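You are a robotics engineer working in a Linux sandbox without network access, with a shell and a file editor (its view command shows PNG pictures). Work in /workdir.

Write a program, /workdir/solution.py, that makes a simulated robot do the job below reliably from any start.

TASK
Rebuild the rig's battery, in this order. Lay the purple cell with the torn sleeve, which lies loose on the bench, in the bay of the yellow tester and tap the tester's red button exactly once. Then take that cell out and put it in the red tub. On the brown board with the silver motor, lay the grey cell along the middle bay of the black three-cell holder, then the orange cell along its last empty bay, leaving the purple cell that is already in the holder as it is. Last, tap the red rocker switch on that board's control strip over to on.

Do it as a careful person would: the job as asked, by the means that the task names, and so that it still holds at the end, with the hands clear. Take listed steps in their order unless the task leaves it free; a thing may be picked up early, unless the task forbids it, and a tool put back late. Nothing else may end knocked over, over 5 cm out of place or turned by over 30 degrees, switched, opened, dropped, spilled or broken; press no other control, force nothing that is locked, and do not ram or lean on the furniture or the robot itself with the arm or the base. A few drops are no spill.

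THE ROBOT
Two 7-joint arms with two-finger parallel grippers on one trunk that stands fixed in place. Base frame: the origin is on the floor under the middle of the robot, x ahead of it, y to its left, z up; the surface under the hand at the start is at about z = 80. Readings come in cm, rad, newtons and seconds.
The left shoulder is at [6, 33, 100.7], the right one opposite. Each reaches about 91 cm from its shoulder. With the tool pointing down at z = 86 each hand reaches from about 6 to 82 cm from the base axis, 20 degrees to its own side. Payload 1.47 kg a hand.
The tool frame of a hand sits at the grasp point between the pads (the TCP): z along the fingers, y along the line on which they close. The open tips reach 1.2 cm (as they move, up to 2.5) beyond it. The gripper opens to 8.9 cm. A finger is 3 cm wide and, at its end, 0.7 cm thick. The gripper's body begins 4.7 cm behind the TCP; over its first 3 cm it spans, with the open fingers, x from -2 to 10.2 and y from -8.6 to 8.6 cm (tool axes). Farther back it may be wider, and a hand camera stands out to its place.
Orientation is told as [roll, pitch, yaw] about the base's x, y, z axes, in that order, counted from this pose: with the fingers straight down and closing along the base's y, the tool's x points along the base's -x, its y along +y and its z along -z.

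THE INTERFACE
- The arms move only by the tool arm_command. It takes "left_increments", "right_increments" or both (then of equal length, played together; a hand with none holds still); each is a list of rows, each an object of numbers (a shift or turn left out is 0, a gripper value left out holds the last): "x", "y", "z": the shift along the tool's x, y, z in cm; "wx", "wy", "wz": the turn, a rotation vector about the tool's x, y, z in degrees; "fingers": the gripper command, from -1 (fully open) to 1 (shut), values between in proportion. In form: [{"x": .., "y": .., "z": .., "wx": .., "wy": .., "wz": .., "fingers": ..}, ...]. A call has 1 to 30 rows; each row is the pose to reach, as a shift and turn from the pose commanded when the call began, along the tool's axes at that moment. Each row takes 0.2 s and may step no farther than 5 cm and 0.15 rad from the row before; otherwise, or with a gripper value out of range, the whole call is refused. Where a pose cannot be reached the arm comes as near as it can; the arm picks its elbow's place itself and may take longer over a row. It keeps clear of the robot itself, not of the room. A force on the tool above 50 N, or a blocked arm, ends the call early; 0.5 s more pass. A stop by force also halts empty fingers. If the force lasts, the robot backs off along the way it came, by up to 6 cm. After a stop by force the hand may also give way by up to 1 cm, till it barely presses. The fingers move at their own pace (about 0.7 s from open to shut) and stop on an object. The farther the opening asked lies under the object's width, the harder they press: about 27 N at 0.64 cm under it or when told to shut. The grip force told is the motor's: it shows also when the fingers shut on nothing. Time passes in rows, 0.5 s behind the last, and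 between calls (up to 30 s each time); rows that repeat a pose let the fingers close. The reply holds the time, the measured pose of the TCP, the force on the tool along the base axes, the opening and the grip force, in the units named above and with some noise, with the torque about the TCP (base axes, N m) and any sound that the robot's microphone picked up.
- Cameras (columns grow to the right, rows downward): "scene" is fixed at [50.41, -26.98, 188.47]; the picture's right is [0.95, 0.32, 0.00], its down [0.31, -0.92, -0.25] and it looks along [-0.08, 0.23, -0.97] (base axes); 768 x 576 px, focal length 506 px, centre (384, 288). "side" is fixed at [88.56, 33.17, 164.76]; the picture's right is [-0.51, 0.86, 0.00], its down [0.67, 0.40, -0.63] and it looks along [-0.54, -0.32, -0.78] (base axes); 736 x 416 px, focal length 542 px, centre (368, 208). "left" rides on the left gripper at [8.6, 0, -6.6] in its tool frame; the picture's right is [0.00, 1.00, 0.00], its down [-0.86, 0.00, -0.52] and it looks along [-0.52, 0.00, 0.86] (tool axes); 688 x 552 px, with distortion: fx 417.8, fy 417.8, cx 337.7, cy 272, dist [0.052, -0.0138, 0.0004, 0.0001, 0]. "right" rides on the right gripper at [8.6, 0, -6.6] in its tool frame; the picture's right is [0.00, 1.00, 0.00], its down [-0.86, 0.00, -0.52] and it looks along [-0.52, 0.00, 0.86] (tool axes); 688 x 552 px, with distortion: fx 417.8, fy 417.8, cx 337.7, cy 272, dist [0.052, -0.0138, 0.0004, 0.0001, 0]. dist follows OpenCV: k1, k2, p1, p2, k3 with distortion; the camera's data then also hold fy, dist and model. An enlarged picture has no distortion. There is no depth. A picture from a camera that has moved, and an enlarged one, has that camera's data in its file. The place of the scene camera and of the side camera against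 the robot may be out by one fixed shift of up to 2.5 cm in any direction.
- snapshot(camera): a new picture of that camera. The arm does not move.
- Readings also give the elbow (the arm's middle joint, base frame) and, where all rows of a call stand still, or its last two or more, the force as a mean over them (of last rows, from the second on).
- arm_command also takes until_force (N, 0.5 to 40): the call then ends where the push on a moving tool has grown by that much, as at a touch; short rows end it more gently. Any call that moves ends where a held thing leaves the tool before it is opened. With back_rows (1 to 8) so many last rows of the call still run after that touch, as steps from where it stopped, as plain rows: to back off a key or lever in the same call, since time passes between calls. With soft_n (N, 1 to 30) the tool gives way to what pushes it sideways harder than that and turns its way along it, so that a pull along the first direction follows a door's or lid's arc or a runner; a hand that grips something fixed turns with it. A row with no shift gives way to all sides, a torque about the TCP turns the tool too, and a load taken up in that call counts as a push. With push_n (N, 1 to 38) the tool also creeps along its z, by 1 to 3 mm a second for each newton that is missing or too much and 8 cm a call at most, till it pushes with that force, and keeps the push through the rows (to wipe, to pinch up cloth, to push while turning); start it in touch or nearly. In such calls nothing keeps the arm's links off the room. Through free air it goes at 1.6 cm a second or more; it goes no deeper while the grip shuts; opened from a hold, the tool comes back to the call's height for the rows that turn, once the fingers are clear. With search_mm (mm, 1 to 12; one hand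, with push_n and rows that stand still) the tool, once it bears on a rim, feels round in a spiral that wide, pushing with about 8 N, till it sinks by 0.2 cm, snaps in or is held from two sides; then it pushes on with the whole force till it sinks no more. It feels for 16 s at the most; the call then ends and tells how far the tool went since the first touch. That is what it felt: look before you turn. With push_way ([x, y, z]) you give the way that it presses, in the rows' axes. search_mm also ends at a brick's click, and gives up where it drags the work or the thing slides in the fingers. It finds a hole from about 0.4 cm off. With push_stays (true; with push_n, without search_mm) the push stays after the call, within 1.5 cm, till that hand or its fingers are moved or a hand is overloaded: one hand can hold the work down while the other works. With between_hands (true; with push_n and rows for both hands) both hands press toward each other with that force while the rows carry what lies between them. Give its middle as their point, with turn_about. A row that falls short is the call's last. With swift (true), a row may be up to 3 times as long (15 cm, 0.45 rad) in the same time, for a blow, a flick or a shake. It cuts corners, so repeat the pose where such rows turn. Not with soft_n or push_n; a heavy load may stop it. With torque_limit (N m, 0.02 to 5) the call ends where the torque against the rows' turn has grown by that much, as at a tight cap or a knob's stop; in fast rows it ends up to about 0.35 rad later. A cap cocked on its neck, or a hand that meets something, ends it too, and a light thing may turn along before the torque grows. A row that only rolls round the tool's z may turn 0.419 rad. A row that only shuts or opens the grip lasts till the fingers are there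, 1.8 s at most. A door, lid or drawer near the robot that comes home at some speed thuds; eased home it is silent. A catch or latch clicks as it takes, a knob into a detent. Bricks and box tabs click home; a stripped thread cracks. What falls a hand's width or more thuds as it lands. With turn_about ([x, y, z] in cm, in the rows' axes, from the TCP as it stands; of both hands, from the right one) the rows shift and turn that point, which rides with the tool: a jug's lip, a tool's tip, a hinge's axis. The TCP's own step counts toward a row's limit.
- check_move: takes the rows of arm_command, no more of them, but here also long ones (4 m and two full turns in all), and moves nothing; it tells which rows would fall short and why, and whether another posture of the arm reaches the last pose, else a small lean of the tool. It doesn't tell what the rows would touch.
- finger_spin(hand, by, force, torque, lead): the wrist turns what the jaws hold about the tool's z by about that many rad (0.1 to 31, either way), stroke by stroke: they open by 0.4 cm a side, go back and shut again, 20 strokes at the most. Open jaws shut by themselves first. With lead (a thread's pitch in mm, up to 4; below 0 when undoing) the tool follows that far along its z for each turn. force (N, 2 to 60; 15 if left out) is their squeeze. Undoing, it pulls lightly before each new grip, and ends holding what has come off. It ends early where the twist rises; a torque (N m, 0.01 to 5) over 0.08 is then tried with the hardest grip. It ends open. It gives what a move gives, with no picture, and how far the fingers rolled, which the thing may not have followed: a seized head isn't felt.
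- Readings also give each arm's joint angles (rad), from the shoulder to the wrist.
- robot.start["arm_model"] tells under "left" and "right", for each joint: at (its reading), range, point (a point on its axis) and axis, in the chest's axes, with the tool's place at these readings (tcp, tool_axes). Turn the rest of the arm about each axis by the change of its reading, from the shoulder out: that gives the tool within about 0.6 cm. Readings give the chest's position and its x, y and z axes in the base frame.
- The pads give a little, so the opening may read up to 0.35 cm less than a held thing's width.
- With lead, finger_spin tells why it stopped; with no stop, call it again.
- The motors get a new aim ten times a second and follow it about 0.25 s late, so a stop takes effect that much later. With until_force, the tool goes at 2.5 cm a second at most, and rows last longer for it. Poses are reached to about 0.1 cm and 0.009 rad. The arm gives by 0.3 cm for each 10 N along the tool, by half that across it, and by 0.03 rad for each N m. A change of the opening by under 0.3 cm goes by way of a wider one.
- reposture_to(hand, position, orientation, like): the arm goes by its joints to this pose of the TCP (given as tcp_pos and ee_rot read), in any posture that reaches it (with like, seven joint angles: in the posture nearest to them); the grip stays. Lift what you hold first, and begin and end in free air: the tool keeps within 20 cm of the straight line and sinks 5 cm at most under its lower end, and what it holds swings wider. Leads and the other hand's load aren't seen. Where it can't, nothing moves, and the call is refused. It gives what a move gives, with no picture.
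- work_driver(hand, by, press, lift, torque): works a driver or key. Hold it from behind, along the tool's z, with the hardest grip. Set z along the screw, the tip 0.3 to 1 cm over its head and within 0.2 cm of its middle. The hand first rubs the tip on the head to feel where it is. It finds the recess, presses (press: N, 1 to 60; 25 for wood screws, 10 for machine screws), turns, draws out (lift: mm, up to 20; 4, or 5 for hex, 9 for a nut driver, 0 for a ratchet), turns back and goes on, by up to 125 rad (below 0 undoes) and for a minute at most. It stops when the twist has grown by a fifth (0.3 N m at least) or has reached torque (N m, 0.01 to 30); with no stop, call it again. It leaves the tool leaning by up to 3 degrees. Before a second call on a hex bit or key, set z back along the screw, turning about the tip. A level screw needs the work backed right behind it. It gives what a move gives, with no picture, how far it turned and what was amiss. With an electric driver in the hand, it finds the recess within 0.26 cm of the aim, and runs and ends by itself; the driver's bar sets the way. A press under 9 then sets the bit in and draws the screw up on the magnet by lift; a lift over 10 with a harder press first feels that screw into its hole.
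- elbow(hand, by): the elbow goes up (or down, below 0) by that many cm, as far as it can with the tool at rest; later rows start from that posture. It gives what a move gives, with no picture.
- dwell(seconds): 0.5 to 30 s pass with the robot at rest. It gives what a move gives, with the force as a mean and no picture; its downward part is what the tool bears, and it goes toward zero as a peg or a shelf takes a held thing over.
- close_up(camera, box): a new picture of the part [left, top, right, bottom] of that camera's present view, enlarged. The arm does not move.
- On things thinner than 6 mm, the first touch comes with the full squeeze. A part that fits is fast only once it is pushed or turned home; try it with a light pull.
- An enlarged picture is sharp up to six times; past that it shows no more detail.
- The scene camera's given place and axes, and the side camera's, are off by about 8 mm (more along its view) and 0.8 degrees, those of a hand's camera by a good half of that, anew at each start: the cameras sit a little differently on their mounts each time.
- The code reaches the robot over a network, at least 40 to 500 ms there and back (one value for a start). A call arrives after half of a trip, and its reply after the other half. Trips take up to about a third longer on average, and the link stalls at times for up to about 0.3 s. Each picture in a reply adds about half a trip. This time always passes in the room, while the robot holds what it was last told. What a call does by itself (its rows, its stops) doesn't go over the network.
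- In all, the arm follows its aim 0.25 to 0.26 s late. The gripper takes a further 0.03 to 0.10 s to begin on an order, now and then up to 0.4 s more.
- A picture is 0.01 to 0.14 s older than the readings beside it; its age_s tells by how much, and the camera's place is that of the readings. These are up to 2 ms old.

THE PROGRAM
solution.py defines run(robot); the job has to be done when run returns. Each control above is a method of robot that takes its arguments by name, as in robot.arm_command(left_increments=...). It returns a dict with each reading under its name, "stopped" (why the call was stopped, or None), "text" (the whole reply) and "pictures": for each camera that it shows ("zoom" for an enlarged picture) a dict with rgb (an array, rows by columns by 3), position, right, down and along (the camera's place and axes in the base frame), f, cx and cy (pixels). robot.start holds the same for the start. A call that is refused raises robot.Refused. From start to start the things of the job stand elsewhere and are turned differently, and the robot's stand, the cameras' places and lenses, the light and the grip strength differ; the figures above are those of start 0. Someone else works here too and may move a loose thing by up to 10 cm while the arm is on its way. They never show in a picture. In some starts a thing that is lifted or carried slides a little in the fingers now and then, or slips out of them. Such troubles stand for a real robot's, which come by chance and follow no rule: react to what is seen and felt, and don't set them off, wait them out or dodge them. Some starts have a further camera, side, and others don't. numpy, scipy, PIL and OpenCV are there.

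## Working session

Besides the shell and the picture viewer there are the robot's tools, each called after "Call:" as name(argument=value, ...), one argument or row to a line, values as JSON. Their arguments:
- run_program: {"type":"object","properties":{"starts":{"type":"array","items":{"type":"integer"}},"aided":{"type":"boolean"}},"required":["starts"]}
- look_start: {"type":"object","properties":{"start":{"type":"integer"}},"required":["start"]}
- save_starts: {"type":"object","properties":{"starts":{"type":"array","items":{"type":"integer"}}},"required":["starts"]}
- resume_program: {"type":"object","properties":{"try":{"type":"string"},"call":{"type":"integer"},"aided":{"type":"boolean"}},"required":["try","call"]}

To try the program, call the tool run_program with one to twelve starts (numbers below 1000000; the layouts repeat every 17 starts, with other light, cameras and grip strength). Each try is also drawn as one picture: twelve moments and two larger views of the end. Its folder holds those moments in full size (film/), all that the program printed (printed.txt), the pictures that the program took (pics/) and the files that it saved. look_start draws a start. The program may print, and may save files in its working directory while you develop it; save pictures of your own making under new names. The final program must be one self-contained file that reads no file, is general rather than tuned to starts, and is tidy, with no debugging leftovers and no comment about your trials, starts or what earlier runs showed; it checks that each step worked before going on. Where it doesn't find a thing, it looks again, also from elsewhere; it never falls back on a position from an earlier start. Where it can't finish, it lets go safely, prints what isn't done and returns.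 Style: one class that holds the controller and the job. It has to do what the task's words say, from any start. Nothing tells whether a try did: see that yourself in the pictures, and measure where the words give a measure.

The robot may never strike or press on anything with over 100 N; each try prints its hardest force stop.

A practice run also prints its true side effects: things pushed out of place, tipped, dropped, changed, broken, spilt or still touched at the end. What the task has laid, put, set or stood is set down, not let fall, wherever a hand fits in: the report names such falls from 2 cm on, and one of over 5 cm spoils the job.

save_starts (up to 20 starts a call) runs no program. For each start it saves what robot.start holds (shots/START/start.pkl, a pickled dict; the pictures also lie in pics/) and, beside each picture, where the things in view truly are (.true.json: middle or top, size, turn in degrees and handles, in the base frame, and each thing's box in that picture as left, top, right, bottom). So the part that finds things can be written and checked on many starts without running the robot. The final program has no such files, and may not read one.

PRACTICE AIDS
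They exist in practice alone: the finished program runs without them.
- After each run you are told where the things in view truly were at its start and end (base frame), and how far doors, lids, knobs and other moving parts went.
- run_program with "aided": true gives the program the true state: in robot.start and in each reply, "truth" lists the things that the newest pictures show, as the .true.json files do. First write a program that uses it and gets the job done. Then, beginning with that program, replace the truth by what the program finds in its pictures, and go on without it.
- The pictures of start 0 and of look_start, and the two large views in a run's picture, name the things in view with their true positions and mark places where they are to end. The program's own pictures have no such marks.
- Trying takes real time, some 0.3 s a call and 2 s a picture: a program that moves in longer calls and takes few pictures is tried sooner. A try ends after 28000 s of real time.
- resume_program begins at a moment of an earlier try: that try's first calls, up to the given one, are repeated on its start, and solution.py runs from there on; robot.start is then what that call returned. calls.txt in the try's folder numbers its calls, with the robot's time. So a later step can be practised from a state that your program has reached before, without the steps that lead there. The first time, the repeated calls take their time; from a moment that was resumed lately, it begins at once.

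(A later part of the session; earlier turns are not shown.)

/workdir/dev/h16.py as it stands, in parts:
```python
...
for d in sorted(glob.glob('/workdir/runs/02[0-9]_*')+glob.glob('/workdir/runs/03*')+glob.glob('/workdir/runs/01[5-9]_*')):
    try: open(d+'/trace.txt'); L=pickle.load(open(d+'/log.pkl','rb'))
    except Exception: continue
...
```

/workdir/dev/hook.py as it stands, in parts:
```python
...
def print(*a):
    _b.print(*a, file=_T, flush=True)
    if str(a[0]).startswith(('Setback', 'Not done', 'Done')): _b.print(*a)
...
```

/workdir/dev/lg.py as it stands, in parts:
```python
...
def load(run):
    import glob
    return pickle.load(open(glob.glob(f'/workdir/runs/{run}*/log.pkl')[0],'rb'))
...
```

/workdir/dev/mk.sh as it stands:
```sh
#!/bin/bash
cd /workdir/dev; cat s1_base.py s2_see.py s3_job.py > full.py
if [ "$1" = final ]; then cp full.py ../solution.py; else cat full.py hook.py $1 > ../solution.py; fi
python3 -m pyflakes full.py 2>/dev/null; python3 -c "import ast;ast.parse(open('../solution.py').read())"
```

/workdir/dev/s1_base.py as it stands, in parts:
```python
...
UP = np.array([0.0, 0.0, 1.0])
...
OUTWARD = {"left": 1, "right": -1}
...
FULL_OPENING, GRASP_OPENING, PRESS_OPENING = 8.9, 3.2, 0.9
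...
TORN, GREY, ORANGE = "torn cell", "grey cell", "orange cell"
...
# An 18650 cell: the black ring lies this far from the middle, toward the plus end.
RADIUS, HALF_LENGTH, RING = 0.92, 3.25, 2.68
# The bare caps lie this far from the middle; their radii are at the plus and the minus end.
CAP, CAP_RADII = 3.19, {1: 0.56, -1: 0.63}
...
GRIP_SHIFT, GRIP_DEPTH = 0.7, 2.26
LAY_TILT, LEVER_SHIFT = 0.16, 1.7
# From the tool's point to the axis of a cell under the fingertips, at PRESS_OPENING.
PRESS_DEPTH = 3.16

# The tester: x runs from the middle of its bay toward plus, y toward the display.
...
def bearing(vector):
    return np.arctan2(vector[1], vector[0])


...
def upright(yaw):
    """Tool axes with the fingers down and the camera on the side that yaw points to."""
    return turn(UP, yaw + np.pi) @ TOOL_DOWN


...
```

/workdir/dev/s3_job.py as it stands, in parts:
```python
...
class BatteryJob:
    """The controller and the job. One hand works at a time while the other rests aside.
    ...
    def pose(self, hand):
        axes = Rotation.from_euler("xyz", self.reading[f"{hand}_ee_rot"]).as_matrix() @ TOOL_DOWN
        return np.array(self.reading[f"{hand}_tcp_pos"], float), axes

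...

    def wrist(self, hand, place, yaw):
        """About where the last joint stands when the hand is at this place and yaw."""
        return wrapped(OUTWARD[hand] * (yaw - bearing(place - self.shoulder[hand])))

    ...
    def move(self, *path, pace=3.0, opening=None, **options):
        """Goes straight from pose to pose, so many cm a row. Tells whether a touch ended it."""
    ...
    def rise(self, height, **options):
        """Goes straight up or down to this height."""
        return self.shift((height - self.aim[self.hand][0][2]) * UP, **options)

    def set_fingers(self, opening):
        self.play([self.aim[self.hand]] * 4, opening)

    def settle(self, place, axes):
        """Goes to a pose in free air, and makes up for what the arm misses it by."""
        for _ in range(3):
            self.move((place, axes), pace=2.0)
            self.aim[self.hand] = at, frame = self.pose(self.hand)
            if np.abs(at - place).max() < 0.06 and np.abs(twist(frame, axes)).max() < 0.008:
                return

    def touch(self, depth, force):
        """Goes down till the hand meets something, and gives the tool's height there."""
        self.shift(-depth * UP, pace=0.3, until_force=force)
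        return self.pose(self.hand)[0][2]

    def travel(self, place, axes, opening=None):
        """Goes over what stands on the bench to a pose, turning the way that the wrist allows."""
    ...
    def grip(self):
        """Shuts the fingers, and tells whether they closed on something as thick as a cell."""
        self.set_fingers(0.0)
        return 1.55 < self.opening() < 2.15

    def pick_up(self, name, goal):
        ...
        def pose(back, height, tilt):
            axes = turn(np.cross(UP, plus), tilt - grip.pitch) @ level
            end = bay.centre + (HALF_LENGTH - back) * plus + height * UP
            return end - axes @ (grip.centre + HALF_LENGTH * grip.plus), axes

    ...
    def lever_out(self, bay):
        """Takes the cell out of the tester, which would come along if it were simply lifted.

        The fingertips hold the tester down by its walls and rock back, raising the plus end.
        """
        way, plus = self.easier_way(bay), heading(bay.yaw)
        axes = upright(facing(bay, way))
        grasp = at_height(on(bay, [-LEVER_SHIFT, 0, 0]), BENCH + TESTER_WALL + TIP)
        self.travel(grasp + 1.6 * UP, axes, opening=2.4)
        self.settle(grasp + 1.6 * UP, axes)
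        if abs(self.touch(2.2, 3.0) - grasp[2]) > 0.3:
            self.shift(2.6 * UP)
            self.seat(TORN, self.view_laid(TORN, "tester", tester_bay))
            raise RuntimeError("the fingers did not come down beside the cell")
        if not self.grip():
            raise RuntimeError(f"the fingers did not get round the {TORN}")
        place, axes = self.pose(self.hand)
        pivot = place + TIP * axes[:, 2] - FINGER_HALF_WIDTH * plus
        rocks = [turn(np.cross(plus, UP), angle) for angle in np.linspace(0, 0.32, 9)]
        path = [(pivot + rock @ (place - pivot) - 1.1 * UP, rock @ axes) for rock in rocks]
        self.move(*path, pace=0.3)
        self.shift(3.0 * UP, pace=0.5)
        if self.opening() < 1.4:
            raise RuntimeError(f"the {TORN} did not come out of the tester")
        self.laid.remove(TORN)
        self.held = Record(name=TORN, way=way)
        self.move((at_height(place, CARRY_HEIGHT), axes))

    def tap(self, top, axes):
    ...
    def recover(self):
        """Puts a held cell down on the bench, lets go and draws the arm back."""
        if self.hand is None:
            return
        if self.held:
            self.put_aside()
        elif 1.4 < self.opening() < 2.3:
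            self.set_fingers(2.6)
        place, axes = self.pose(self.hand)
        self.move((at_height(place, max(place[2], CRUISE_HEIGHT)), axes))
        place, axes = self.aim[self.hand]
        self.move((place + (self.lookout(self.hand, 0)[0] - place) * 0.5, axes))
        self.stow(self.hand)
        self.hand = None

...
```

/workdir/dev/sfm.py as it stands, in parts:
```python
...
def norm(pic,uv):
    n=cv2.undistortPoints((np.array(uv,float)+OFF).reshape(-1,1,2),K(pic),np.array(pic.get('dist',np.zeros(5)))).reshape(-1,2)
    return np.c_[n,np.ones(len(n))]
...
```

```bash
cd /workdir/runs; for f in 0[23]*/trace.txt; do grep -H "touch 2.20" $f | sed 's/trace.txt//' ; done | awk '{print $1, $NF}' | tr '\n' ';' | cut -c1-3000; echo; for f in 0[0-3]*/cells.txt; do grep -H -m1 -A1 -E "gap 2\.[34].* tool \[ ?-?1\.[5-9]+ .* 2\.[0-5]" $f | cut -c1-200; done | head -40
cat > /workdir/solution.py <<'E'
import numpy as np
def run(robot):
    def show(r): print(r["right_tcp_pos"], r["right_finger_gap"], r["right_grasp_force"], r.get("right_mean force"), r["right_ft_torque"])
    for i in range(3): show(robot.dwell(seconds=1.0))
    show(robot.arm_command(right_increments=[{"z": -0.5 * k} for k in range(1, 7)] + [{"z": -3.0}] * 5))
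    for i in range(4): show(robot.dwell(seconds=1.0))
    for i in range(3): show(robot.dwell(seconds=3.0))
    show(robot.arm_command(right_increments=[{"z": 0.5 * k} for k in range(1, 7)] + [{"z": 3.0}] * 5))
    show(robot.arm_command(right_increments=[{"fingers": 1 - 2 * 2.9 / 8.9}] * 4))
    show(robot.arm_command(right_increments=[{"z": -0.5 * k} for k in range(1, 7)] + [{"z": -3.0}] * 5))
    for i in range(4): show(robot.dwell(seconds=1.0))
    for i in range(3): show(robot.dwell(seconds=3.0))
    robot.snapshot(camera="right")
    print(robot.dwell(seconds=1.0).keys())
E
```

```text
020_start10/:[162s 84.52;020_start11/:[193s 84.54;020_start12/:[182s 84.51;020_start7/:[174s 84.53;020_start8/:[167s 84.45;020_start9/:[181s 84.45;021_start13/:[168s 84.45;021_start14/:[189s 84.47;021_start15/:[156s 84.43;021_start16/:[169s 84.48;021_start4/:[151s 84.51;021_start5/:[182s 84.54;022_start1003/:[180s 84.46;022_start2058/:[167s 84.55;022_start3113/:[189s 84.52;022_start40168/:[167s 84.48;022_start51223/:[178s 84.52;022_start602278/:[164s 84.45;022_start713333/:[162s 84.43;022_start824388/:[192s 84.52;023_start40168/:[170s 84.48;023_start7/:[178s 84.45;024_start0/:[216s 84.55;024_start13/:[195s 84.50;024_start3/:[238s 84.50;024_start3/:[276s 86.03;024_start3/:[299s 86.17;024_start3/:[321s 86.22;024_start3/:[346s 86.25;024_start3/:[371s 86.21;024_start3/:[396s 86.30;024_start9/:[240s 84.46;025_start0/:[188s 84.47;025_start13/:[214s 84.57;025_start3/:[245s 84.44;025_start9/:[231s 84.46;026_start1/:[202s 84.41;026_start11/:[288s 84.53;026_start5/:[214s 84.53;026_start7/:[202s 84.49;026_start9/:[214s 84.54;027_start1/:[208s 84.55;027_start11/:[303s 84.45;027_start7/:[202s 84.51;027_start9/:[238s 84.45;028_start14/:[269s 84.45;028_start4/:[156s 84.47;028_start7/:[212s 84.43;028_start9/:[316s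 84.49;029_start10/:[179s 84.57;029_start12/:[205s 84.32;029_start3/:[277s 84.50;030_start10096/:[172s 84.51;030_start11115/:[181s 84.43;030_start12134/:[177s 84.52;030_start13153/:[200s 84.50;030_start5001/:[174s 84.51;030_start6020/:[209s 84.45;030_start7039/:[182s 84.54;030_start8058/:[171s 84.43;030_start9077/:[164s 84.54;031_start20402/:[180s 84.50;031_start21424/:[146s 84.56;031_start22445/:[194s 84.44;031_start23466/:[171s 84.47;031_start24487/:[178s 84.55;031_start25508/:[178s 84.55;031_start26529/:[176s 84.48;031_start27550/:[200s 84.53;031_start28554/:[196s 84.49;033_start569762/:[187s 84.49;

023_start40168/cells.txt:c77 169.7s r tcp [ 48.14 -13.35  84.48] gap 2.41 F [ 0.3 -0.1  0.3] | lithiu [48.0, -11.6, 82.2] yaw 91.0 z [81.2, 83.2] tool [ 1.75 -0.12  2.28]
023_start40168/cells.txt-c78 171.3s r tcp [ 48.15 -13.35  84.62] gap 1.81 F [-1.3 -0.3  2.6] | lithiu [48.1, -11.6, 82.2] yaw 91.0 z [81.2, 83.2] tool [ 1.75 -0.03  2.42]
023_start7/cells.txt:c78 177.7s r tcp [ 48.04 -13.64  84.45] gap 2.45 F [-1.2 -0.7  0.6] | lithiu [48.1, -11.9, 82.2] yaw 90.0 z [81.2, 83.2] tool [1.76 0.06 2.24]
023_start7/cells.txt-c79 179.4s r tcp [ 48.05 -13.6   84.62] gap 1.80 F [-0.8  0.   3.3] | lithiu [48.1, -11.9, 82.2] yaw 90.0 z [81.2, 83.2] tool [1.71 0.05 2.41]
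024_start0/cells.txt:c103 215.8s r tcp [ 48.28 -18.27  84.55] gap 2.39 F [-0.9  0.5  1.3] | lithiu [48.1, -16.5, 82.2] yaw 91.0 z [81.1, 83.4] tool [ 1.77 -0.16  2.35]
024_start0/cells.txt-c104 217.4s r tcp [ 48.26 -18.27  84.56] gap 1.80 F [-0.7 -0.6 -0.1] | lithiu [48.2, -16.5, 82.2] yaw 91.0 z [81.1, 83.4] tool [ 1.77 -0.04  2.36]
024_start13/cells.txt:c95 195.1s r tcp [ 48.05 -13.38  84.5 ] gap 2.41 F [-0.1 -0.6 -0.3] | lithiu [48.0, -11.7, 82.2] yaw 90.0 z [81.2, 83.3] tool [ 1.67 -0.02  2.31]
024_start13/cells.txt-c96 196.7s r tcp [ 48.07 -13.36  84.61] gap 1.81 F [ 0.1 -0.4  1.7] | lithiu [48.0, -11.7, 82.2] yaw 91.0 z [81.1, 83.3] tool [ 1.64 -0.04  2.42]
024_start3/cells.txt:c99 237.8s r tcp [ 43.2  -13.45  84.5 ] gap 2.38 F [-0.5 -0.4  0.5] | lithiu [43.0, -11.7, 82.2] yaw 91.0 z [81.2, 83.2] tool [ 1.75 -0.15  2.3 ]
024_start3/cells.txt-c100 239.8s r tcp [ 43.21 -13.43  84.61] gap 1.78 F [-1.4 -0.6  2.4] | lithiu [43.2, -11.7, 82.2] yaw 92.0 z [81.2, 83.3] tool [1.72 0.03 2.41]
025_start0/cells.txt:c91 188.1s r tcp [ 48.07 -18.47  84.47] gap 2.40 F [ 0.  -0.3  1.1] | lithiu [48.1, -16.8, 82.2] yaw 90.0 z [81.0, 83.4] tool [1.67 0.03 2.27]
025_start0/cells.txt-c92 189.6s r tcp [ 48.18 -18.4   84.61] gap 1.81 F [-2.   0.8  3.7] | lithiu [48.1, -16.8, 82.2] yaw 91.0 z [81.0, 83.4] tool [ 1.6  -0.07  2.41]
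025_start13/cells.txt:c97 213.5s r tcp [ 48.29 -13.55  84.57] gap 2.42 F [-0.1 -0.1  0.4] | lithiu [48.2, -11.8, 82.2] yaw 90.0 z [81.0, 83.4] tool [ 1.76 -0.11  2.36]
025_start13/cells.txt-c98 215.1s r tcp [ 48.25 -13.53  84.6 ] gap 1.78 F [-1.1  0.9 -0.2] | lithiu [48.3, -11.8, 82.2] yaw 90.0 z [81.0, 83.4] tool [1.74 0.03 2.39]
026_start11/cells.txt:c110 287.9s r tcp [ 43.13 -13.29  84.53] gap 2.37 F [-1.   0.7  0.9] | lithiu [43.0, -11.6, 82.2] yaw 91.0 z [80.9, 83.5] tool [ 1.68 -0.11  2.34]
026_start11/cells.txt-c111 289.9s r tcp [ 43.12 -13.26  84.6 ] gap 1.85 F [-0.9 -0.1  2.4] | lithiu [43.1, -11.6, 82.2] yaw 91.0 z [80.9, 83.5] tool [ 1.65 -0.    2.41]
026_start5/cells.txt:c95 213.7s r tcp [42.98 -8.27 84.53] gap 2.41 F [ 0.5 -1.   0.3] | lithiu [42.9, -6.6, 82.2] yaw 91.0 z [80.9, 83.5] tool [ 1.67 -0.05  2.33]
026_start5/cells.txt-c96 215.5s r tcp [43.01 -8.28 84.58] gap 1.77 F [ 1.4 -0.4  0.8] | lithiu [43.0, -6.6, 82.2] yaw 91.0 z [80.9, 83.5] tool [1.68 0.02 2.38]
026_start9/cells.txt:c96 214.5s r tcp [ 48.14 -18.15  84.54] gap 2.41 F [ 0.2 -0.1  2.1] | lithiu [48.1, -16.6, 82.2] yaw 91.0 z [81.2, 83.2] tool [ 1.56 -0.    2.33]
026_start9/cells.txt-c97 216.3s r tcp [ 48.1  -18.13  84.59] gap 1.86 F [-1.9  0.2  2.6] | lithiu [48.1, -16.6, 82.2] yaw 92.0 z [81.2, 83.2] tool [1.54 0.04 2.38]
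027_start1/cells.txt:c103 207.7s r tcp [ 53.04 -13.5   84.55] gap 2.39 F [ 0.4  0.3 -0.3] | lithiu [52.9, -11.8, 82.2] yaw 90.0 z [81.1, 83.3] tool [ 1.69 -0.17  2.35]
027_start1/cells.txt-c104 209.4s r tcp [ 53.   -13.47  84.59] gap 1.79 F [-2.3  1.1  1.8] | lithiu [53.0, -11.7, 82.2] yaw 89.0 z [81.1, 83.3] tool [ 1.77 -0.03  2.39]
028_start14/cells.txt:c180 452.5s l tcp [68.86  4.04 84.27] gap 2.45 F [-1.2 -0.5  1.4] | grey l [69.4, 2.1, 82.0] yaw -85.0 z [80.3, 83.7] tool [ 1.96 -0.11  2.31]
028_start14/cells.txt-c181 454.1s l tcp [68.89  3.99 86.91] gap 2.49 F [-0.3 -0.3  0.2] | grey l [69.4, 2.1, 82.0] yaw -85.0 z [80.3, 83.7] tool [1.92 0.34 4.91]
028_start4/cells.txt:c74 156.3s r tcp [ 53.01 -18.39  84.47] gap 2.40 F [0.2 0.4 0.5] | lithiu [53.0, -16.7, 82.2] yaw 91.0 z [81.2, 83.2] tool [1.7  0.02 2.26]
028_start4/cells.txt-c75 158.1s r tcp [ 53.09 -18.37  84.63] gap 1.82 F [-0.7 -0.9  2.6] | lithiu [53.1, -16.7, 82.2] yaw 91.0 z [81.2, 83.2] tool [1.67 0.04 2.43]
028_start9/cells.txt:c131 315.9s r tcp [ 48.1  -18.26  84.49] gap 2.42 F [-0.1  0.6  0. ] | lithiu [48.0, -16.5, 82.2] yaw 89.0 z [81.0, 83.4] tool [ 1.76 -0.08  2.29]
028_start9/cells.txt-c132 317.6s r tcp [ 48.05 -18.2   84.62] gap 1.78 F [-0.5 -0.7  2. ] | lithiu [48.0, -16.5, 82.2] yaw 90.0 z [81.0, 83.4] tool [ 1.7  -0.03  2.42]
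033_start569762/cells.txt:c88 187.1s r tcp [ 47.99 -13.18  84.49] gap 2.38 F [ 0.3  0.3 -0.2] | lithiu [47.9, -11.5, 82.2] yaw 91.0 z [81.2, 83.2] tool [ 1.69 -0.09  2.29]
033_start569762/cells.txt-c89 188.7s r tcp [ 47.98 -13.15  84.59] gap 1.81 F [ 2.6 -1.4  2.2] | lithiu [48.0, -11.5, 82.2] yaw 91.0 z [81.2, 83.2] tool [1.65 0.02 2.39]
```

Call:
resume_program(
  try="runs/032_start569762",
  call=89,
)

```text
start 569762: the program ran to its end; ended at 240 s after 23 calls; force stops 0; side effects: none; picture: runs/035_start569762/film.png
truly, at the start (base frame, cm): lithium cell with the torn sleeve middle [37.6, 4.3, 80.9], turned -79.0 degrees; tester bay top [48.0, -11.8, 81.3], turned -90.0 degrees; test button middle [44.1, -14.9, 82.3], slid to -0.0 (shut 0.0, open 0.2); spent cell tub middle [39.6, -43.8, 82.0], turned -117.0 degrees; grey lithium cell middle [28.4, -6.1, 80.9], turned 42.0 degrees; centre holder bay top [69.6, 2.2, 80.4], turned -88.0 degrees; orange lithium cell middle [35.8, 28.5, 80.9], turned 65.0 degrees; front holder bay top [67.6, 2.6, 80.4], turned -88.0 degrees; load switch middle [58.8, 25.0, 82.4], turned to -12.0 degrees (shut -12.0, open 12.0); tester bay spring middle [48.0, -15.2, 82.2], slid to -0.16 (shut -0.2, open 0.1); cell tester middle [45.4, -12.0, 81.5], turned -90.0 degrees; speed dial middle [58.8, 15.5, 82.9], turned to 0.0 degrees (shut 0.0, open 240.0); charge switch middle [58.8, 20.5, 82.4], turned to -12.0 degrees (shut -12.0, open 12.0); fan test button middle [58.8, 9.8, 82.5], slid to -0.0 (shut 0.0, open 0.2); fibreboard mounting pad middle [59.0, -21.5, 80.3], turned -98.0 degrees
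truly, at the end (base frame, cm): lithium cell with the torn sleeve middle [47.9, -11.7, 82.2], turned 90.0 degrees; tester bay top [48.0, -11.7, 81.3], turned -90.0 degrees; test button middle [44.0, -14.9, 82.3], slid to -0.0 (shut 0.0, open 0.2); spent cell tub middle [39.6, -43.8, 82.0], turned -117.0 degrees; grey lithium cell middle [28.4, -6.1, 80.9], turned 42.0 degrees; centre holder bay top [69.6, 2.2, 80.4], turned -88.0 degrees; orange lithium cell middle [35.8, 28.5, 80.9], turned 65.0 degrees; front holder bay top [67.6, 2.6, 80.4], turned -88.0 degrees; load switch middle [58.8, 25.0, 82.4], turned to -12.0 degrees (shut -12.0, open 12.0); tester bay spring middle [47.9, -15.3, 82.2], slid to -0.02 (shut -0.2, open 0.1); cell tester middle [45.4, -12.0, 81.5], turned -90.0 degrees; fibreboard mounting pad middle [59.0, -21.5, 80.3], turned -98.0 degrees; front holder bay spring middle [67.7, -0.8, 81.4], slid to -0.16 (shut -0.2, open 0.1); fan test button middle [58.8, 9.8, 82.5], slid to -0.0 (shut 0.0, open 0.2); red motor wire middle [65.7, 9.3, 83.8]; purple lithium cell middle [71.5, 2.8, 81.4], turned 92.0 degrees
truly, parts that move: test button slides from 0 (shut) to 2 (open) mm: -0 at the start, -0 to -0 on the way, -0 at the end; load switch turns from -12 (shut) to 12 (open) degrees: -12 at the start, -12 to -12 on the way, -12 at the end; tester bay spring slides from -2 (shut) to 1 (open) mm: -1.6 at the start, -1.6 to -0.2 on the way, -0.2 at the end; speed dial turns from 0 (shut) to 240 (open) degrees: 0 at the start, 0 to 0 on the way, 0 at the end; charge switch turns from -12 (shut) to 12 (open) degrees: -12 at the start, -12 to -12 on the way, -12 at the end; fan test button slides from 0 (shut) to 2 (open) mm: -0 at the start, -0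 to -0 on the way, -0 at the end; front holder bay spring slides from -2 (shut) to 1 (open) mm: -1.6 at the start, -1.6 to -1.6 on the way, -1.6 at the end
[48.0, -13.35, 84.31] 2.44 25.1 [-0.07, 0.01, 0.5] [0.09, 0.12, -0.03]
[48.0, -13.35, 84.31] 2.44 24.7 [-0.05, 0.42, 0.36] [-0.07, -0.02, -0.03]
[48.0, -13.35, 84.31] 2.44 24.7 [0.24, 0.28, 0.18] [-0.06, 0.03, -0.04]
[48.08, -13.31, 87.35] 2.44 24.2 [-0.16, -0.11, -1.91] [-0.03, -0.07, 0.04]
[48.08, -13.31, 87.36] 2.44 24.4 [-0.26, -0.16, -1.97] [-0.01, -0.03, 0.03]
[48.08, -13.31, 87.36] 2.44 24.7 [0.05, 0.15, -1.74] [-0.06, -0.02, -0.03]
[48.08, -13.31, 87.36] 2.44 24.7 [-0.02, 0.23, -2.21] [0.0, -0.05, -0.01]
[48.08, -13.31, 87.36] 2.44 25.2 [-0.22, 0.06, -1.83] [-0.03, -0.01, -0.01]
[48.08, -13.31, 87.36] 2.44 24.8 [0.06, -0.16, -2.02] [-0.03, -0.02, 0.01]
[48.08, -13.31, 87.36] 2.44 24.6 [0.06, 0.09, -2.07] [-0.03, -0.03, 0.01]
[48.08, -13.31, 87.36] 2.44 24.8 [0.08, 0.06, -1.93] [-0.05, -0.05, -0.03]
[47.97, -13.33, 84.3] 2.44 24.6 [0.32, 0.15, -1.97] [-0.01, 0.02, -0.01]
[47.96, -13.32, 84.36] 2.89 0.4 [-0.13, 0.09, 0.83] [-0.01, 0.04, 0.01]
[48.0, -13.38, 87.27] 2.88 0.0 [-0.2, 0.1, -0.07] [-0.01, 0.01, 0.0]
[48.0, -13.38, 87.28] 2.88 0.0 [-0.08, -0.04, 0.19] [0.05, -0.02, 0.02]
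[48.0, -13.38, 87.28] 2.88 0.1 [0.11, 0.12, -0.15] [0.03, -0.01, -0.02]
[48.0, -13.38, 87.28] 2.88 0.0 [0.01, -0.05, -0.11] [0.02, 0.01, -0.02]
[48.0, -13.38, 87.28] 2.88 0.1 [-0.18, -0.14, 0.01] [-0.03, -0.03, -0.05]
[48.0, -13.38, 87.28] 2.88 0.1 [0.13, -0.18, 0.0] [0.0, 0.01, 0.0]
[48.0, -13.38, 87.28] 2.88 0.0 [0.11, 0.06, 0.11] [0.0, 0.02, -0.01]
[48.0, -13.38, 87.28] 2.88 0.1 [0.11, 0.18, -0.05] [-0.02, 0.02, -0.02]
dict_keys(['stopped', 'text', 'time_s', 'left_tcp_pos', 'left_ee_rot', 'left_ft_force', 'left_mean force', 'left_ft_torque', 'left_finger_gap', 'left_grasp_force', 'left_joint angles', 'left_elbow', 'right_tcp_pos', 'right_ee_rot', 'right_ft_force', 'right_mean force', 'right_ft_torque', 'right_finger_gap', 'right_grasp_force', 'right_joint angles', 'right_elbow', 'chest position', 'chest axes', 'pictures'])
```

```bash
cd /workdir; grep -A3 -m1 -E "tcp .* 84\.32\]" runs/029_start12/cells.txt | cut -c1-200; cat dev/s1_base.py dev/s2_see.py dev/s3_job.py > solution.py; cat >> solution.py <<'E'

def run(robot):
    np.set_printoptions(suppress=True, precision=2)
    job = BatteryJob.__new__(BatteryJob)
    job.robot, job.reading, job.hand, job.held = robot, robot.start, "right", None
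    job.aim = {h: job.pose(h) for h in OUTWARD}
    place, axes = job.aim["right"]
    axes = upright(bearing(axes[:, 0]))
    def cell():
        T = robot.snapshot(camera="right")["truth"]
        T = T["things"] if isinstance(T, dict) else T
        return np.array([t for t in T if "torn" in t["name"]][0]["centre"])
    for opening in (2.1, 2.2, 2.3):
        job.set_fingers(3.0); job.set_fingers(opening)
        for off in (0, 0.1, -0.1, 0.2, -0.2, 0.3, -0.3):
            c = cell()
            job.settle(np.array([c[0] + off, c[1] - 1.7, 86.18]), axes)
            z = job.touch(2.2, 3.0)
            p = job.pose("right")[0]; g = job.opening()
            job.rise(86.18)
            print(opening, off, "z", z, "x-off", round(p[0] - c[0], 2), "gap", g, "cell moved", cell() - c)
E
```

```text
c93 204.7s r tcp [48.07 -8.72 84.32] gap 2.46 F [-0.1  0.5  0.7]
c94 206.7s r tcp [48.05 -8.6  84.57] gap 1.79 F [-0.7  0.6  4.4]
c95 209.9s r tcp [48.09 -9.34 84.87] gap 1.79 F [-4.5 -3.6 19. ]
c96 212.6s r tcp [47.86 -9.36 86.98] gap 1.79 F [-0.9  0.4 -0.4]
```

Call:
resume_program(
  try="runs/032_start569762",
  call=87,
  aided=true,
)

```text
start 569762: the program ran to its end; ended at 313 s after 132 calls; force stops 0; side effects: none; picture: runs/036_start569762/film.png
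truly, at the start (base frame, cm): lithium cell with the torn sleeve middle [37.6, 4.3, 80.9], turned -79.0 degrees; tester bay top [48.0, -11.8, 81.3], turned -90.0 degrees; test button middle [44.1, -14.9, 82.3], slid to -0.0 (shut 0.0, open 0.2); spent cell tub middle [39.6, -43.8, 82.0], turned -117.0 degrees; grey lithium cell middle [28.4, -6.1, 80.9], turned 42.0 degrees; centre holder bay top [69.6, 2.2, 80.4], turned -88.0 degrees; orange lithium cell middle [35.8, 28.5, 80.9], turned 65.0 degrees; front holder bay top [67.6, 2.6, 80.4], turned -88.0 degrees; load switch middle [58.8, 25.0, 82.4], turned to -12.0 degrees (shut -12.0, open 12.0); tester bay spring middle [48.0, -15.2, 82.2], slid to -0.16 (shut -0.2, open 0.1); cell tester middle [45.4, -12.0, 81.5], turned -90.0 degrees; speed dial middle [58.8, 15.5, 82.9], turned to 0.0 degrees (shut 0.0, open 240.0); charge switch middle [58.8, 20.5, 82.4], turned to -12.0 degrees (shut -12.0, open 12.0); fan test button middle [58.8, 9.8, 82.5], slid to -0.0 (shut 0.0, open 0.2); fibreboard mounting pad middle [59.0, -21.5, 80.3], turned -98.0 degrees
truly, at the end (base frame, cm): lithium cell with the torn sleeve middle [47.8, -11.7, 82.2], turned 90.0 degrees; tester bay top [47.8, -11.7, 81.3], turned -90.0 degrees; test button middle [43.9, -14.9, 82.3], slid to -0.0 (shut 0.0, open 0.2); spent cell tub middle [39.6, -43.8, 82.0], turned -117.0 degrees; grey lithium cell middle [28.4, -6.1, 80.9], turned 42.0 degrees; centre holder bay top [69.6, 2.2, 80.4], turned -88.0 degrees; orange lithium cell middle [35.8, 28.5, 80.9], turned 65.0 degrees; front holder bay top [67.6, 2.6, 80.4], turned -88.0 degrees; load switch middle [58.8, 25.0, 82.4], turned to -12.0 degrees (shut -12.0, open 12.0); tester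 bay spring middle [47.8, -15.4, 82.2], slid to -0.02 (shut -0.2, open 0.1); cell tester middle [45.3, -12.0, 81.5], turned -90.0 degrees; fibreboard mounting pad middle [59.0, -21.5, 80.3], turned -98.0 degrees; front holder bay spring middle [67.7, -0.8, 81.4], slid to -0.16 (shut -0.2, open 0.1); fan test button middle [58.8, 9.8, 82.5], slid to -0.0 (shut 0.0, open 0.2); red motor wire middle [65.7, 9.3, 83.8]; purple lithium cell middle [71.5, 2.8, 81.4], turned 92.0 degrees
truly, parts that move: test button slides from 0 (shut) to 2 (open) mm: -0 at the start, -0 to -0 on the way, -0 at the end; load switch turns from -12 (shut) to 12 (open) degrees: -12 at the start, -12 to -12 on the way, -12 at the end; tester bay spring slides from -2 (shut) to 1 (open) mm: -1.6 at the start, -1.6 to 0 on the way, -0.2 at the end; speed dial turns from 0 (shut) to 240 (open) degrees: 0 at the start, 0 to 0 on the way, 0 at the end; charge switch turns from -12 (shut) to 12 (open) degrees: -12 at the start, -12 to -12 on the way, -12 at the end; fan test button slides from 0 (shut) to 2 (open) mm: -0 at the start, -0 to -0 on the way, -0 at the end; front holder bay spring slides from -2 (shut) to 1 (open) mm: -1.6 at the start, -1.6 to -1.6 on the way, -1.6 at the end; centre holder bay spring slides from -2 (shut) to 1 (open) mm: -1.6 at the start, -1.6 to -1.6 on the way, -1.6 at the end
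2.1 0 z 84.57 x-off 0.06 gap 2.09 cell moved [0. 0. 0.]
2.1 0.1 z 84.57 x-off 0.08 gap 2.09 cell moved [0. 0. 0.]
2.1 -0.1 z 84.55 x-off -0.08 gap 2.09 cell moved [0. 0. 0.]
2.1 0.2 z 84.53 x-off 0.19 gap 2.09 cell moved [0. 0. 0.]
2.1 -0.2 z 84.59 x-off -0.15 gap 2.09 cell moved [-0.1  0.   0. ]
2.1 0.3 z 84.57 x-off 0.25 gap 2.15 cell moved [0.1 0.  0. ]
2.1 -0.3 z 84.57 x-off -0.21 gap 2.17 cell moved [-0.1  0.   0. ]
2.2 0 z 84.55 x-off -0.06 gap 2.28 cell moved [0. 0. 0.]
2.2 0.1 z 84.56 x-off 0.17 gap 2.28 cell moved [0. 0. 0.]
2.2 -0.1 z 84.56 x-off -0.09 gap 2.28 cell moved [0. 0. 0.]
2.2 0.2 z 84.56 x-off 0.18 gap 2.28 cell moved [0. 0. 0.]
2.2 -0.2 z 84.59 x-off -0.13 gap 2.28 cell moved [0. 0. 0.]
2.2 0.3 z 84.58 x-off 0.33 gap 2.28 cell moved [0.1 0.  0. ]
2.2 -0.3 z 84.9 x-off -0.35 gap 2.28 cell moved [-0.2  0.   0. ]
2.3 0 z 84.49 x-off 0.02 gap 2.32 cell moved [0. 0. 0.]
2.3 0.1 z 84.55 x-off 0.18 gap 2.32 cell moved [0. 0. 0.]
2.3 -0.1 z 84.5 x-off 0.05 gap 2.32 cell moved [0. 0. 0.]
2.3 0.2 z 84.56 x-off 0.2 gap 2.32 cell moved [0. 0. 0.]
2.3 -0.2 z 84.58 x-off -0.15 gap 2.32 cell moved [0. 0. 0.]
2.3 0.3 z 85.13 x-off 0.38 gap 2.32 cell moved [0. 0. 0.]
2.3 -0.3 z 84.57 x-off -0.17 gap 2.32 cell moved [0. 0. 0.]
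```

```bash
cd /workdir/runs; python3 - <<'E'
import pickle,glob,numpy as np
for f in sorted(glob.glob('03[01]*/replies.pkl')):
    R=pickle.load(open(f,'rb'))
    out=[]
    for h in ('left','right'):
        z=[r[h+'_ft_force'][2] for r in R if h+'_ft_force' in r and r[h+'_tcp_pos'][2]>89]
        g=[r[h+'_finger_gap'] for r in R if h+'_ft_force' in r and r[h+'_grasp_force']>10 and r[h+'_finger_gap']>0.3]
        m=[r[h+'_mean force'][2] for r in R if h+'_mean force' in r and r[h+'_tcp_pos'][2]>89]
        out.append(f"{h} z {np.mean(z):.2f} sd {np.std(z):.2f} means {np.mean(m) if m else 0:.2f} {np.std(m) if m else 0:.2f} gap {min(g):.2f}-{max(g):.2f}")
    print(f[:14], *out)
E
```

```text
030_start10096 left z 0.03 sd 0.45 means 0.05 0.20 gap 1.84-1.84 right z 0.05 sd 0.52 means -0.01 0.21 gap 1.78-1.83
030_start11115 left z -0.06 sd 0.51 means 0.01 0.19 gap 1.83-1.86 right z 0.05 sd 0.55 means 0.01 0.21 gap 1.80-1.82
030_start12134 left z -0.03 sd 0.47 means 0.01 0.19 gap 1.84-1.87 right z -0.00 sd 0.47 means 0.04 0.18 gap 1.79-1.82
030_start13153 left z -0.01 sd 0.42 means -0.03 0.15 gap 1.83-1.85 right z -0.06 sd 0.55 means -0.00 0.16 gap 1.81-1.81
030_start5001/ left z -0.05 sd 0.51 means 0.02 0.17 gap 1.79-1.86 right z -0.11 sd 0.43 means -0.01 0.19 gap 1.81-1.81
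030_start6020/ left z 0.04 sd 0.53 means -0.02 0.20 gap 1.80-1.85 right z 0.02 sd 0.50 means 0.03 0.15 gap 1.77-1.77
030_start7039/ left z 0.00 sd 0.45 means -0.05 0.22 gap 1.77-1.84 right z 0.04 sd 0.51 means 0.03 0.16 gap 1.82-1.85
030_start8058/ left z -0.14 sd 0.52 means -0.00 0.20 gap 1.82-1.87 right z 0.14 sd 0.47 means -0.00 0.18 gap 1.79-1.79
030_start9077/ left z 0.01 sd 0.45 means 0.03 0.20 gap 1.78-1.85 right z 0.04 sd 0.48 means 0.04 0.16 gap 1.85-1.87
031_start20402 left z 0.00 sd 0.55 means 0.01 0.21 gap 1.81-1.85 right z -0.00 sd 0.55 means 0.02 0.19 gap 1.81-1.81
031_start21424 left z 0.02 sd 0.58 means 0.05 0.19 gap 1.80-1.83 right z -0.02 sd 0.51 means 0.00 0.19 gap 1.81-1.84
031_start22445 left z -0.02 sd 0.51 means 0.01 0.19 gap 1.82-1.85 right z -0.04 sd 0.49 means 0.03 0.21 gap 1.77-1.83
031_start23466 left z -0.21 sd 0.47 means 0.00 0.21 gap 1.83-1.87 right z 0.03 sd 0.48 means -0.05 0.14 gap 1.80-1.80
031_start24487 left z -0.09 sd 0.52 means 0.02 0.21 gap 1.82-1.84 right z -0.08 sd 0.53 means -0.01 0.22 gap 1.81-1.81
031_start25508 left z 0.03 sd 0.52 means 0.01 0.23 gap 1.78-1.84 right z -0.05 sd 0.48 means 0.05 0.19 gap 1.82-1.85
031_start26529 left z -0.04 sd 0.52 means 0.01 0.22 gap 1.78-1.86 right z 0.03 sd 0.48 means 0.01 0.19 gap 1.80-1.85
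031_start27550 left z -0.01 sd 0.46 means -0.02 0.22 gap 1.83-1.88 right z 0.02 sd 0.47 means -0.02 0.17 gap 1.81-1.81
031_start28554 left z -0.03 sd 0.43 means 0.02 0.17 gap 1.80-1.85 right z -0.03 sd 0.52 means 0.01 0.20 gap 1.81-1.81
```

```bash
cd /workdir/dev; cp s1_base.py s1_base_v3.py; cp s2_see.py s2_see_v3.py; cp s3_job.py s3_job_v3.py; python3 - <<'E'
import re
p='s3_job.py'; s=open(p).read()
def rep(a,b):
    global s
    assert s.count(a)==1,(a,s.count(a)); s=s.replace(a,b)
rep('''        """Shuts the fingers, and tells whether they closed on something as thick as a cell."""
        self.set_fingers(0.0)
        return 1.55 < self.opening() < 2.15
''','''        """Shuts the fingers on a cell. If what they meet is thicker or thinner, they let it go."""
        before = self.opening()
        self.set_fingers(0.0)
        if 1.55 < self.opening() < 2.05:
            return True
        self.set_fingers(min(max(before, self.opening() + 0.5), FULL_OPENING))
        return False
''')
rep('''    def wrist(self, hand, place, yaw):''','''    def load(self):
        """The weight that hangs from the hand."""
        return -self.robot.dwell(seconds=2.0)[f"{self.hand}_mean force"][2]

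    def wrist(self, hand, place, yaw):''')
rep("self.travel(grasp + 1.6 * UP, axes, opening=2.4)","self.travel(grasp + 1.6 * UP, axes, opening=LEVER_OPENING)")
rep('''            raise RuntimeError(f"the {TORN} did not come out of the tester")
''','''            raise RuntimeError(f"the {TORN} did not come out of the tester")
        if self.load() > CELL_WEIGHT + 0.8:
            self.move((place, axes), pace=0.3, until_force=5.0)
            raise RuntimeError(f"the tester came up with the {TORN}")
''')
rep('''        elif 1.4 < self.opening() < 2.3:
            self.set_fingers(2.6)
''','''        elif self.opening() > 0.3 and self.reading[f"{self.hand}_grasp_force"] > 3.0:
            self.set_fingers(min(self.opening() + 0.7, FULL_OPENING))
''')
open(p,'w').write(s)
p='s1_base.py'; s=open(p).read()
rep("RADIUS, HALF_LENGTH, RING = 0.92, 3.25, 2.68\n","RADIUS, HALF_LENGTH, RING, CELL_WEIGHT = 0.92, 3.25, 2.68, 0.45\n")
rep("LAY_TILT, LEVER_SHIFT = 0.16, 1.7\n","LAY_TILT, LEVER_SHIFT = 0.16, 1.7\n# Wider than a cell and narrower than the tester's bay, so that the fingertips land on its walls.\nLEVER_OPENING = 2.1\n")
open(p,'w').write(s)
E
awk 'length>100' s1_base.py s3_job.py; cat inj.py inj2.py | head -80
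```

```text
# ---- development: injected slips ----
SEED = 0
_rng = [None]; _left = [None]; _cur = [None]; _count = {}
_play3 = BatteryJob.play
def _play4(self, poses, opening=None, **o):
    if _rng[0] is None:
        _rng[0] = np.random.default_rng(SEED + int(self.robot.start['pictures']['scene']['rgb'].sum()))
    if self.held is not _cur[0]:
        _cur[0] = self.held; _left[0] = None
        if self.held:
            key = (self.held.name, self.tapped)
            _count[key] = _count.get(key, 0) + 1
            if _count[key] == 1: _left[0] = int(_rng[0].integers(*SLIP_ROWS.get(key, (3, 24))))
    if _left[0] is not None and self.held and 'until_force' not in o:
        if _left[0] < len(poses):
            k = _left[0]; _left[0] = None
            origin, frame = self.aim[self.hand]; rows = []
            for j, (place, axes) in enumerate((poses + poses[-1:] * 2)[:k + 2]):
                values = np.r_[(place - origin) @ frame, np.degrees(twist(frame, axes))]
                rows.append(dict(zip(("x", "y", "z", "wx", "wy", "wz"), values.tolist())))
                if j >= k: rows[-1]['fingers'] = 1 - 2 * 2.6 / FULL_OPENING
            r = self.robot.arm_command(**{f"{self.hand}_increments": rows})
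            self.reading = r; self.aim[self.hand] = self.pose(self.hand)
            print('Setback (injected) slip of', self.held.name, 'at', self.pose(self.hand)[0])
            return _play3(self, [self.aim[self.hand]] * 4, 0.0)
        _left[0] -= len(poses)
    return _play3(self, poses, opening, **o)
BatteryJob.play = _play4
SLIP_ROWS = {}

# ---- development: things not where they were last seen ----
_moved = {}
_home = BatteryJob.home_in
def _home2(self, name, viewpoint, opening=None):
    key = (name, bool(self.held), self.tapped)
    if len(self.mounts) == 2 and key not in _moved and name != 'holder' and name != 'rocker':
        _moved[key] = 1
        rng = np.random.default_rng(len(_moved) + int(self.robot.start['pictures']['scene']['rgb'].sum()))
        t = self.known[name]
        self.known[name] = Record(centre=t.centre + rng.uniform(6, 10) * heading(rng.uniform(0, 6.3)), yaw=t.yaw + rng.uniform(-0.5, 0.5), score=1)
        print('shifted', name, t.centre, self.known[name].centre)
    return _home(self, name, viewpoint, opening)
BatteryJob.home_in = _home2
```

```bash
cd /workdir/dev; cat > inj4.py <<'E'

# ---- development: mishaps at the tester ----
_tries = [0]
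_lever, _touch, _turn = BatteryJob.lever_out, BatteryJob.touch, turn
def _lever2(self, bay):
    global LEVER_OPENING, turn
    _tries[0] += 1
    LEVER_OPENING = 2.65 if _tries[0] in (1, 2) else 2.1
    if _tries[0] == 2:
        def t(self, depth, force):
            z = _touch(self, 1.9, force); BatteryJob.touch = _touch; return 84.5
        BatteryJob.touch = t
    if _tries[0] == 3:
        turn = lambda axis, angle: _turn(axis, angle * (0.0 if np.ndim(angle) == 0 and 0 <= angle <= 0.32 and abs(np.asarray(axis)[2]) < 1e-9 and abs(np.linalg.norm(axis) - 1) < 1e-9 else 1))
    try: return _lever(self, bay)
    finally: turn = _turn
BatteryJob.lever_out = _lever2
E
./mk.sh inj4.py
```

```text
(no output)
```

Call:
run_program(
  starts=[569762,12,3],
)

```text
start 569762: the program ran to its end; ended at 374 s after 187 calls; force stops 0; side effects: none; picture: runs/037_start569762/film.png
truly, at the start (base frame, cm): lithium cell with the torn sleeve middle [37.6, 4.3, 80.9], turned -79.0 degrees; tester bay top [48.0, -11.8, 81.3], turned -90.0 degrees; test button middle [44.1, -14.9, 82.3], slid to -0.0 (shut 0.0, open 0.2); spent cell tub middle [39.6, -43.8, 82.0], turned -117.0 degrees; grey lithium cell middle [28.4, -6.1, 80.9], turned 42.0 degrees; centre holder bay top [69.6, 2.2, 80.4], turned -88.0 degrees; orange lithium cell middle [35.8, 28.5, 80.9], turned 65.0 degrees; front holder bay top [67.6, 2.6, 80.4], turned -88.0 degrees; load switch middle [58.8, 25.0, 82.4], turned to -12.0 degrees (shut -12.0, open 12.0); tester bay spring middle [48.0, -15.2, 82.2], slid to -0.16 (shut -0.2, open 0.1); cell tester middle [45.4, -12.0, 81.5], turned -90.0 degrees; speed dial middle [58.8, 15.5, 82.9], turned to 0.0 degrees (shut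 0.0, open 240.0); charge switch middle [58.8, 20.5, 82.4], turned to -12.0 degrees (shut -12.0, open 12.0); fan test button middle [58.8, 9.8, 82.5], slid to -0.0 (shut 0.0, open 0.2); fibreboard mounting pad middle [59.0, -21.5, 80.3], turned -98.0 degrees
truly, at the end (base frame, cm): lithium cell with the torn sleeve middle [39.7, -43.6, 81.1], turned 63.0 degrees; tester bay top [47.8, -12.0, 81.3], turned -90.0 degrees; test button middle [43.9, -15.2, 82.3], slid to -0.0 (shut 0.0, open 0.2); spent cell tub middle [39.6, -43.8, 82.0], turned -117.0 degrees; grey lithium cell middle [69.6, 2.2, 81.4], turned -88.0 degrees; centre holder bay top [69.6, 2.2, 80.4], turned -88.0 degrees; orange lithium cell middle [67.6, 2.6, 81.4], turned 92.0 degrees; front holder bay top [67.6, 2.6, 80.4], turned -88.0 degrees; load switch middle [58.8, 25.0, 82.4], turned to 12.0 degrees (shut -12.0, open 12.0); cap middle [41.5, -65.0, 92.9], turned -90.0 degrees; bottle of rinse water middle [41.5, -65.0, 86.8], turned -90.0 degrees; fibreboard offcut middle [58.0, 40.0, 80.1], turned -20.0 degrees; flux cleaning toothbrush middle [32.5, -70.0, 80.8], turned -82.0 degrees; fibreboard offcut middle [65.0, 38.8, 80.1], turned 20.0 degrees; charge switch middle [58.8, 20.5, 82.4], turned to -12.0 degrees (shut -12.0, open 12.0); cell tester middle [45.2, -12.3, 81.5], turned -90.0 degrees
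truly, parts that move: test button slides from 0 (shut) to 2 (open) mm: -0 at the start, -0 to -0 on the way, -0 at the end; load switch turns from -12 (shut) to 12 (open) degrees: -12 at the start, -12 to 12 on the way, 12 at the end; tester bay spring slides from -2 (shut) to 1 (open) mm: -1.6 at the start, -1.6 to 0.6 on the way, -1.6 at the end; speed dial turns from 0 (shut) to 240 (open) degrees: 0 at the start, 0 to 0 on the way, 0 at the end; charge switch turns from -12 (shut) to 12 (open) degrees: -12 at the start, -12 to -12 on the way, -12 at the end; fan test button slides from 0 (shut) to 2 (open) mm: -0 at the start, -0 to -0 on the way, -0 at the end; front holder bay spring slides from -2 (shut) to 1 (open) mm: -1.6 at the start, -1.6 to -0.1 on the way, -0.1 at the end; back holder bay spring slides from -2 (shut) to 1 (open) mm: -0.1 at the start, -0.2 to -0.1 on the way, -0.1 at the end
Done.

start 12: the program ran to its end; ended at 415 s after 193 calls; force stops 0; side effects: none; picture: runs/037_start12/film.png
truly, at the start (base frame, cm): lithium cell with the torn sleeve middle [40.3, 2.7, 80.9], turned 65.0 degrees; tester bay top [48.0, -6.8, 81.3], turned -90.0 degrees; test button middle [44.1, -9.9, 82.3], slid to -0.0 (shut 0.0, open 0.2); spent cell tub middle [52.6, -31.4, 82.0], turned -122.0 degrees; grey lithium cell middle [40.2, 25.4, 80.9], turned -106.0 degrees; centre holder bay top [69.6, 7.2, 80.4], turned -88.0 degrees; orange lithium cell middle [49.8, 16.6, 80.9], turned 135.0 degrees; front holder bay top [67.6, 7.6, 80.4], turned -88.0 degrees; load switch middle [58.8, 30.0, 82.4], turned to -12.0 degrees (shut -12.0, open 12.0); tester bay spring middle [48.0, -10.2, 82.2], slid to -0.16 (shut -0.2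, open 0.1); cell tester middle [45.4, -7.0, 81.5], turned -90.0 degrees; charge switch middle [58.8, 25.5, 82.4], turned to -12.0 degrees (shut -12.0, open 12.0); speed dial middle [58.8, 20.5, 82.9], turned to 0.0 degrees (shut 0.0, open 240.0); fibreboard mounting pad middle [59.0, -16.5, 80.3], turned -98.0 degrees; fan test button middle [58.8, 14.8, 82.5], slid to -0.0 (shut 0.0, open 0.2); battery board middle [64.0, 18.5, 82.2], turned -90.0 degrees
truly, at the end (base frame, cm): lithium cell with the torn sleeve middle [52.7, -31.2, 81.1], turned 58.0 degrees; tester bay top [48.2, -6.9, 81.3], turned -92.0 degrees; test button middle [44.2, -9.9, 82.3], slid to -0.0 (shut 0.0, open 0.2); spent cell tub middle [52.6, -31.4, 82.0], turned -122.0 degrees; grey lithium cell middle [69.5, 7.1, 81.4], turned -88.0 degrees; centre holder bay top [69.5, 7.1, 80.4], turned -88.0 degrees; orange lithium cell middle [67.5, 7.5, 81.4], turned 92.0 degrees; front holder bay top [67.5, 7.5, 80.4], turned -88.0 degrees; load switch middle [58.8, 29.9, 82.4], turned to 12.0 degrees (shut -12.0, open 12.0); cap middle [41.5, -60.0, 92.9], turned -90.0 degrees; bottle of rinse water middle [41.5, -60.0, 86.8], turned -90.0 degrees; flux cleaning toothbrush middle [32.5, -65.0, 80.8], turned -82.0 degrees; fibreboard offcut middle [58.0, 45.0, 80.1], turned -20.0 degrees; lab beaker middle [43.0, -70.5, 84.7], turned -90.0 degrees; charge switch middle [58.8, 25.4, 82.4], turned to -12.0 degrees (shut -12.0, open 12.0); fibreboard offcut middle [65.0, 43.8, 80.1], turned 20.0 degrees
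truly, parts that move: test button slides from 0 (shut) to 2 (open) mm: -0 at the start, -0 to -0 on the way, -0 at the end; load switch turns from -12 (shut) to 12 (open) degrees: -12 at the start, -12 to 12 on the way, 12 at the end; tester bay spring slides from -2 (shut) to 1 (open) mm: -1.6 at the start, -1.6 to 0.7 on the way, -1.6 at the end; charge switch turns from -12 (shut) to 12 (open) degrees: -12 at the start, -12 to -12 on the way, -12 at the end; speed dial turns from 0 (shut) to 240 (open) degrees: 0 at the start, 0 to 0 on the way, 0 at the end; fan test button slides from 0 (shut) to 2 (open) mm: -0 at the start, -0 to -0 on the way, -0 at the end; front holder bay spring slides from -2 (shut) to 1 (open) mm: -1.6 at the start, -1.6 to -0.1 on the way, -0.1 at the end; motor shaft turns from 0 (shut) to 360 (open) degrees: 0 at the start, 0 to 0 on the way, 0 at the end
Done.

start 3: the program ran to its end; ended at 465 s after 192 calls; force stops 0; side effects: none; picture: runs/037_start3/film.png
truly, at the start (base frame, cm): lithium cell with the torn sleeve middle [54.3, -8.9, 80.9], turned 138.0 degrees; tester bay top [43.0, -11.8, 81.3], turned -90.0 degrees; test button middle [39.1, -14.9, 82.3], slid to -0.0 (shut 0.0, open 0.2); spent cell tub middle [31.2, -29.6, 82.0], turned 19.0 degrees; grey lithium cell middle [33.4, -6.6, 80.9], turned 86.0 degrees; centre holder bay top [64.6, 2.2, 80.4], turned -88.0 degrees; orange lithium cell middle [34.9, 36.1, 80.9], turned -153.0 degrees; front holder bay top [62.6, 2.6, 80.4], turned -88.0 degrees; load switch middle [53.8, 25.0, 82.4], turned to -12.0 degrees (shut -12.0, open 12.0); tester bay spring middle [43.0, -15.2, 82.2], slid to -0.16 (shut -0.2, open 0.1); cell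 tester middle [40.4, -12.0, 81.5], turned -90.0 degrees; speed dial middle [53.8, 15.5, 82.9], turned to 0.0 degrees (shut 0.0, open 240.0); charge switch middle [53.8, 20.5, 82.4], turned to -12.0 degrees (shut -12.0, open 12.0); fibreboard mounting pad middle [54.0, -21.5, 80.3], turned -98.0 degrees; fan test button middle [53.8, 9.8, 82.5], slid to -0.0 (shut 0.0, open 0.2); battery board middle [59.0, 13.5, 82.2], turned -90.0 degrees
truly, at the end (base frame, cm): lithium cell with the torn sleeve middle [31.3, -29.3, 81.1], turned 19.0 degrees; tester bay top [43.0, -11.9, 81.3], turned -91.0 degrees; test button middle [39.0, -15.0, 82.3], slid to -0.0 (shut 0.0, open 0.2); spent cell tub middle [31.2, -29.6, 82.0], turned 19.0 degrees; grey lithium cell middle [64.6, 2.2, 81.4], turned -88.0 degrees; centre holder bay top [64.6, 2.2, 80.4], turned -88.0 degrees; orange lithium cell middle [62.6, 2.6, 81.4], turned 92.0 degrees; front holder bay top [62.6, 2.6, 80.4], turned -88.0 degrees; load switch middle [53.8, 25.0, 82.4], turned to 12.0 degrees (shut -12.0, open 12.0); bottle of rinse water middle [36.5, -65.0, 86.8], turned -90.0 degrees; fibreboard offcut middle [53.0, 40.0, 80.1], turned -20.0 degrees; flux cleaning toothbrush middle [27.5, -70.0, 80.8], turned -82.0 degrees; fibreboard offcut middle [60.0, 38.8, 80.1], turned 20.0 degrees; lab beaker middle [38.0, -75.5, 84.7], turned -90.0 degrees; charge switch middle [53.8, 20.5, 82.4], turned to -12.0 degrees (shut -12.0, open 12.0); heatproof board middle [61.0, 54.0, 80.2], turned -90.0 degrees
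truly, parts that move: test button slides from 0 (shut) to 2 (open) mm: -0 at the start, -0 to -0 on the way, -0 at the end; load switch turns from -12 (shut) to 12 (open) degrees: -12 at the start, -12 to 12 on the way, 12 at the end; tester bay spring slides from -2 (shut) to 1 (open) mm: -1.6 at the start, -1.6 to 0.2 on the way, -1.6 at the end; speed dial turns from 0 (shut) to 240 (open) degrees: 0 at the start, 0 to 0 on the way, 0 at the end; charge switch turns from -12 (shut) to 12 (open) degrees: -12 at the start, -12 to -12 on the way, -12 at the end; fan test button slides from 0 (shut) to 2 (open) mm: -0 at the start, -0 to -0 on the way, -0 at the end; front holder bay spring slides from -2 (shut) to 1 (open) mm: -1.6 at the start, -1.6 to -0.1 on the way, -0.1 at the end; centre holder bay spring slides from -2 (shut) to 1 (open) mm: -1.6 at the start, -1.6 to -0.1 on the way, -0.1 at the end
Setback: the fingers did not get round the grey cell
Done.
```

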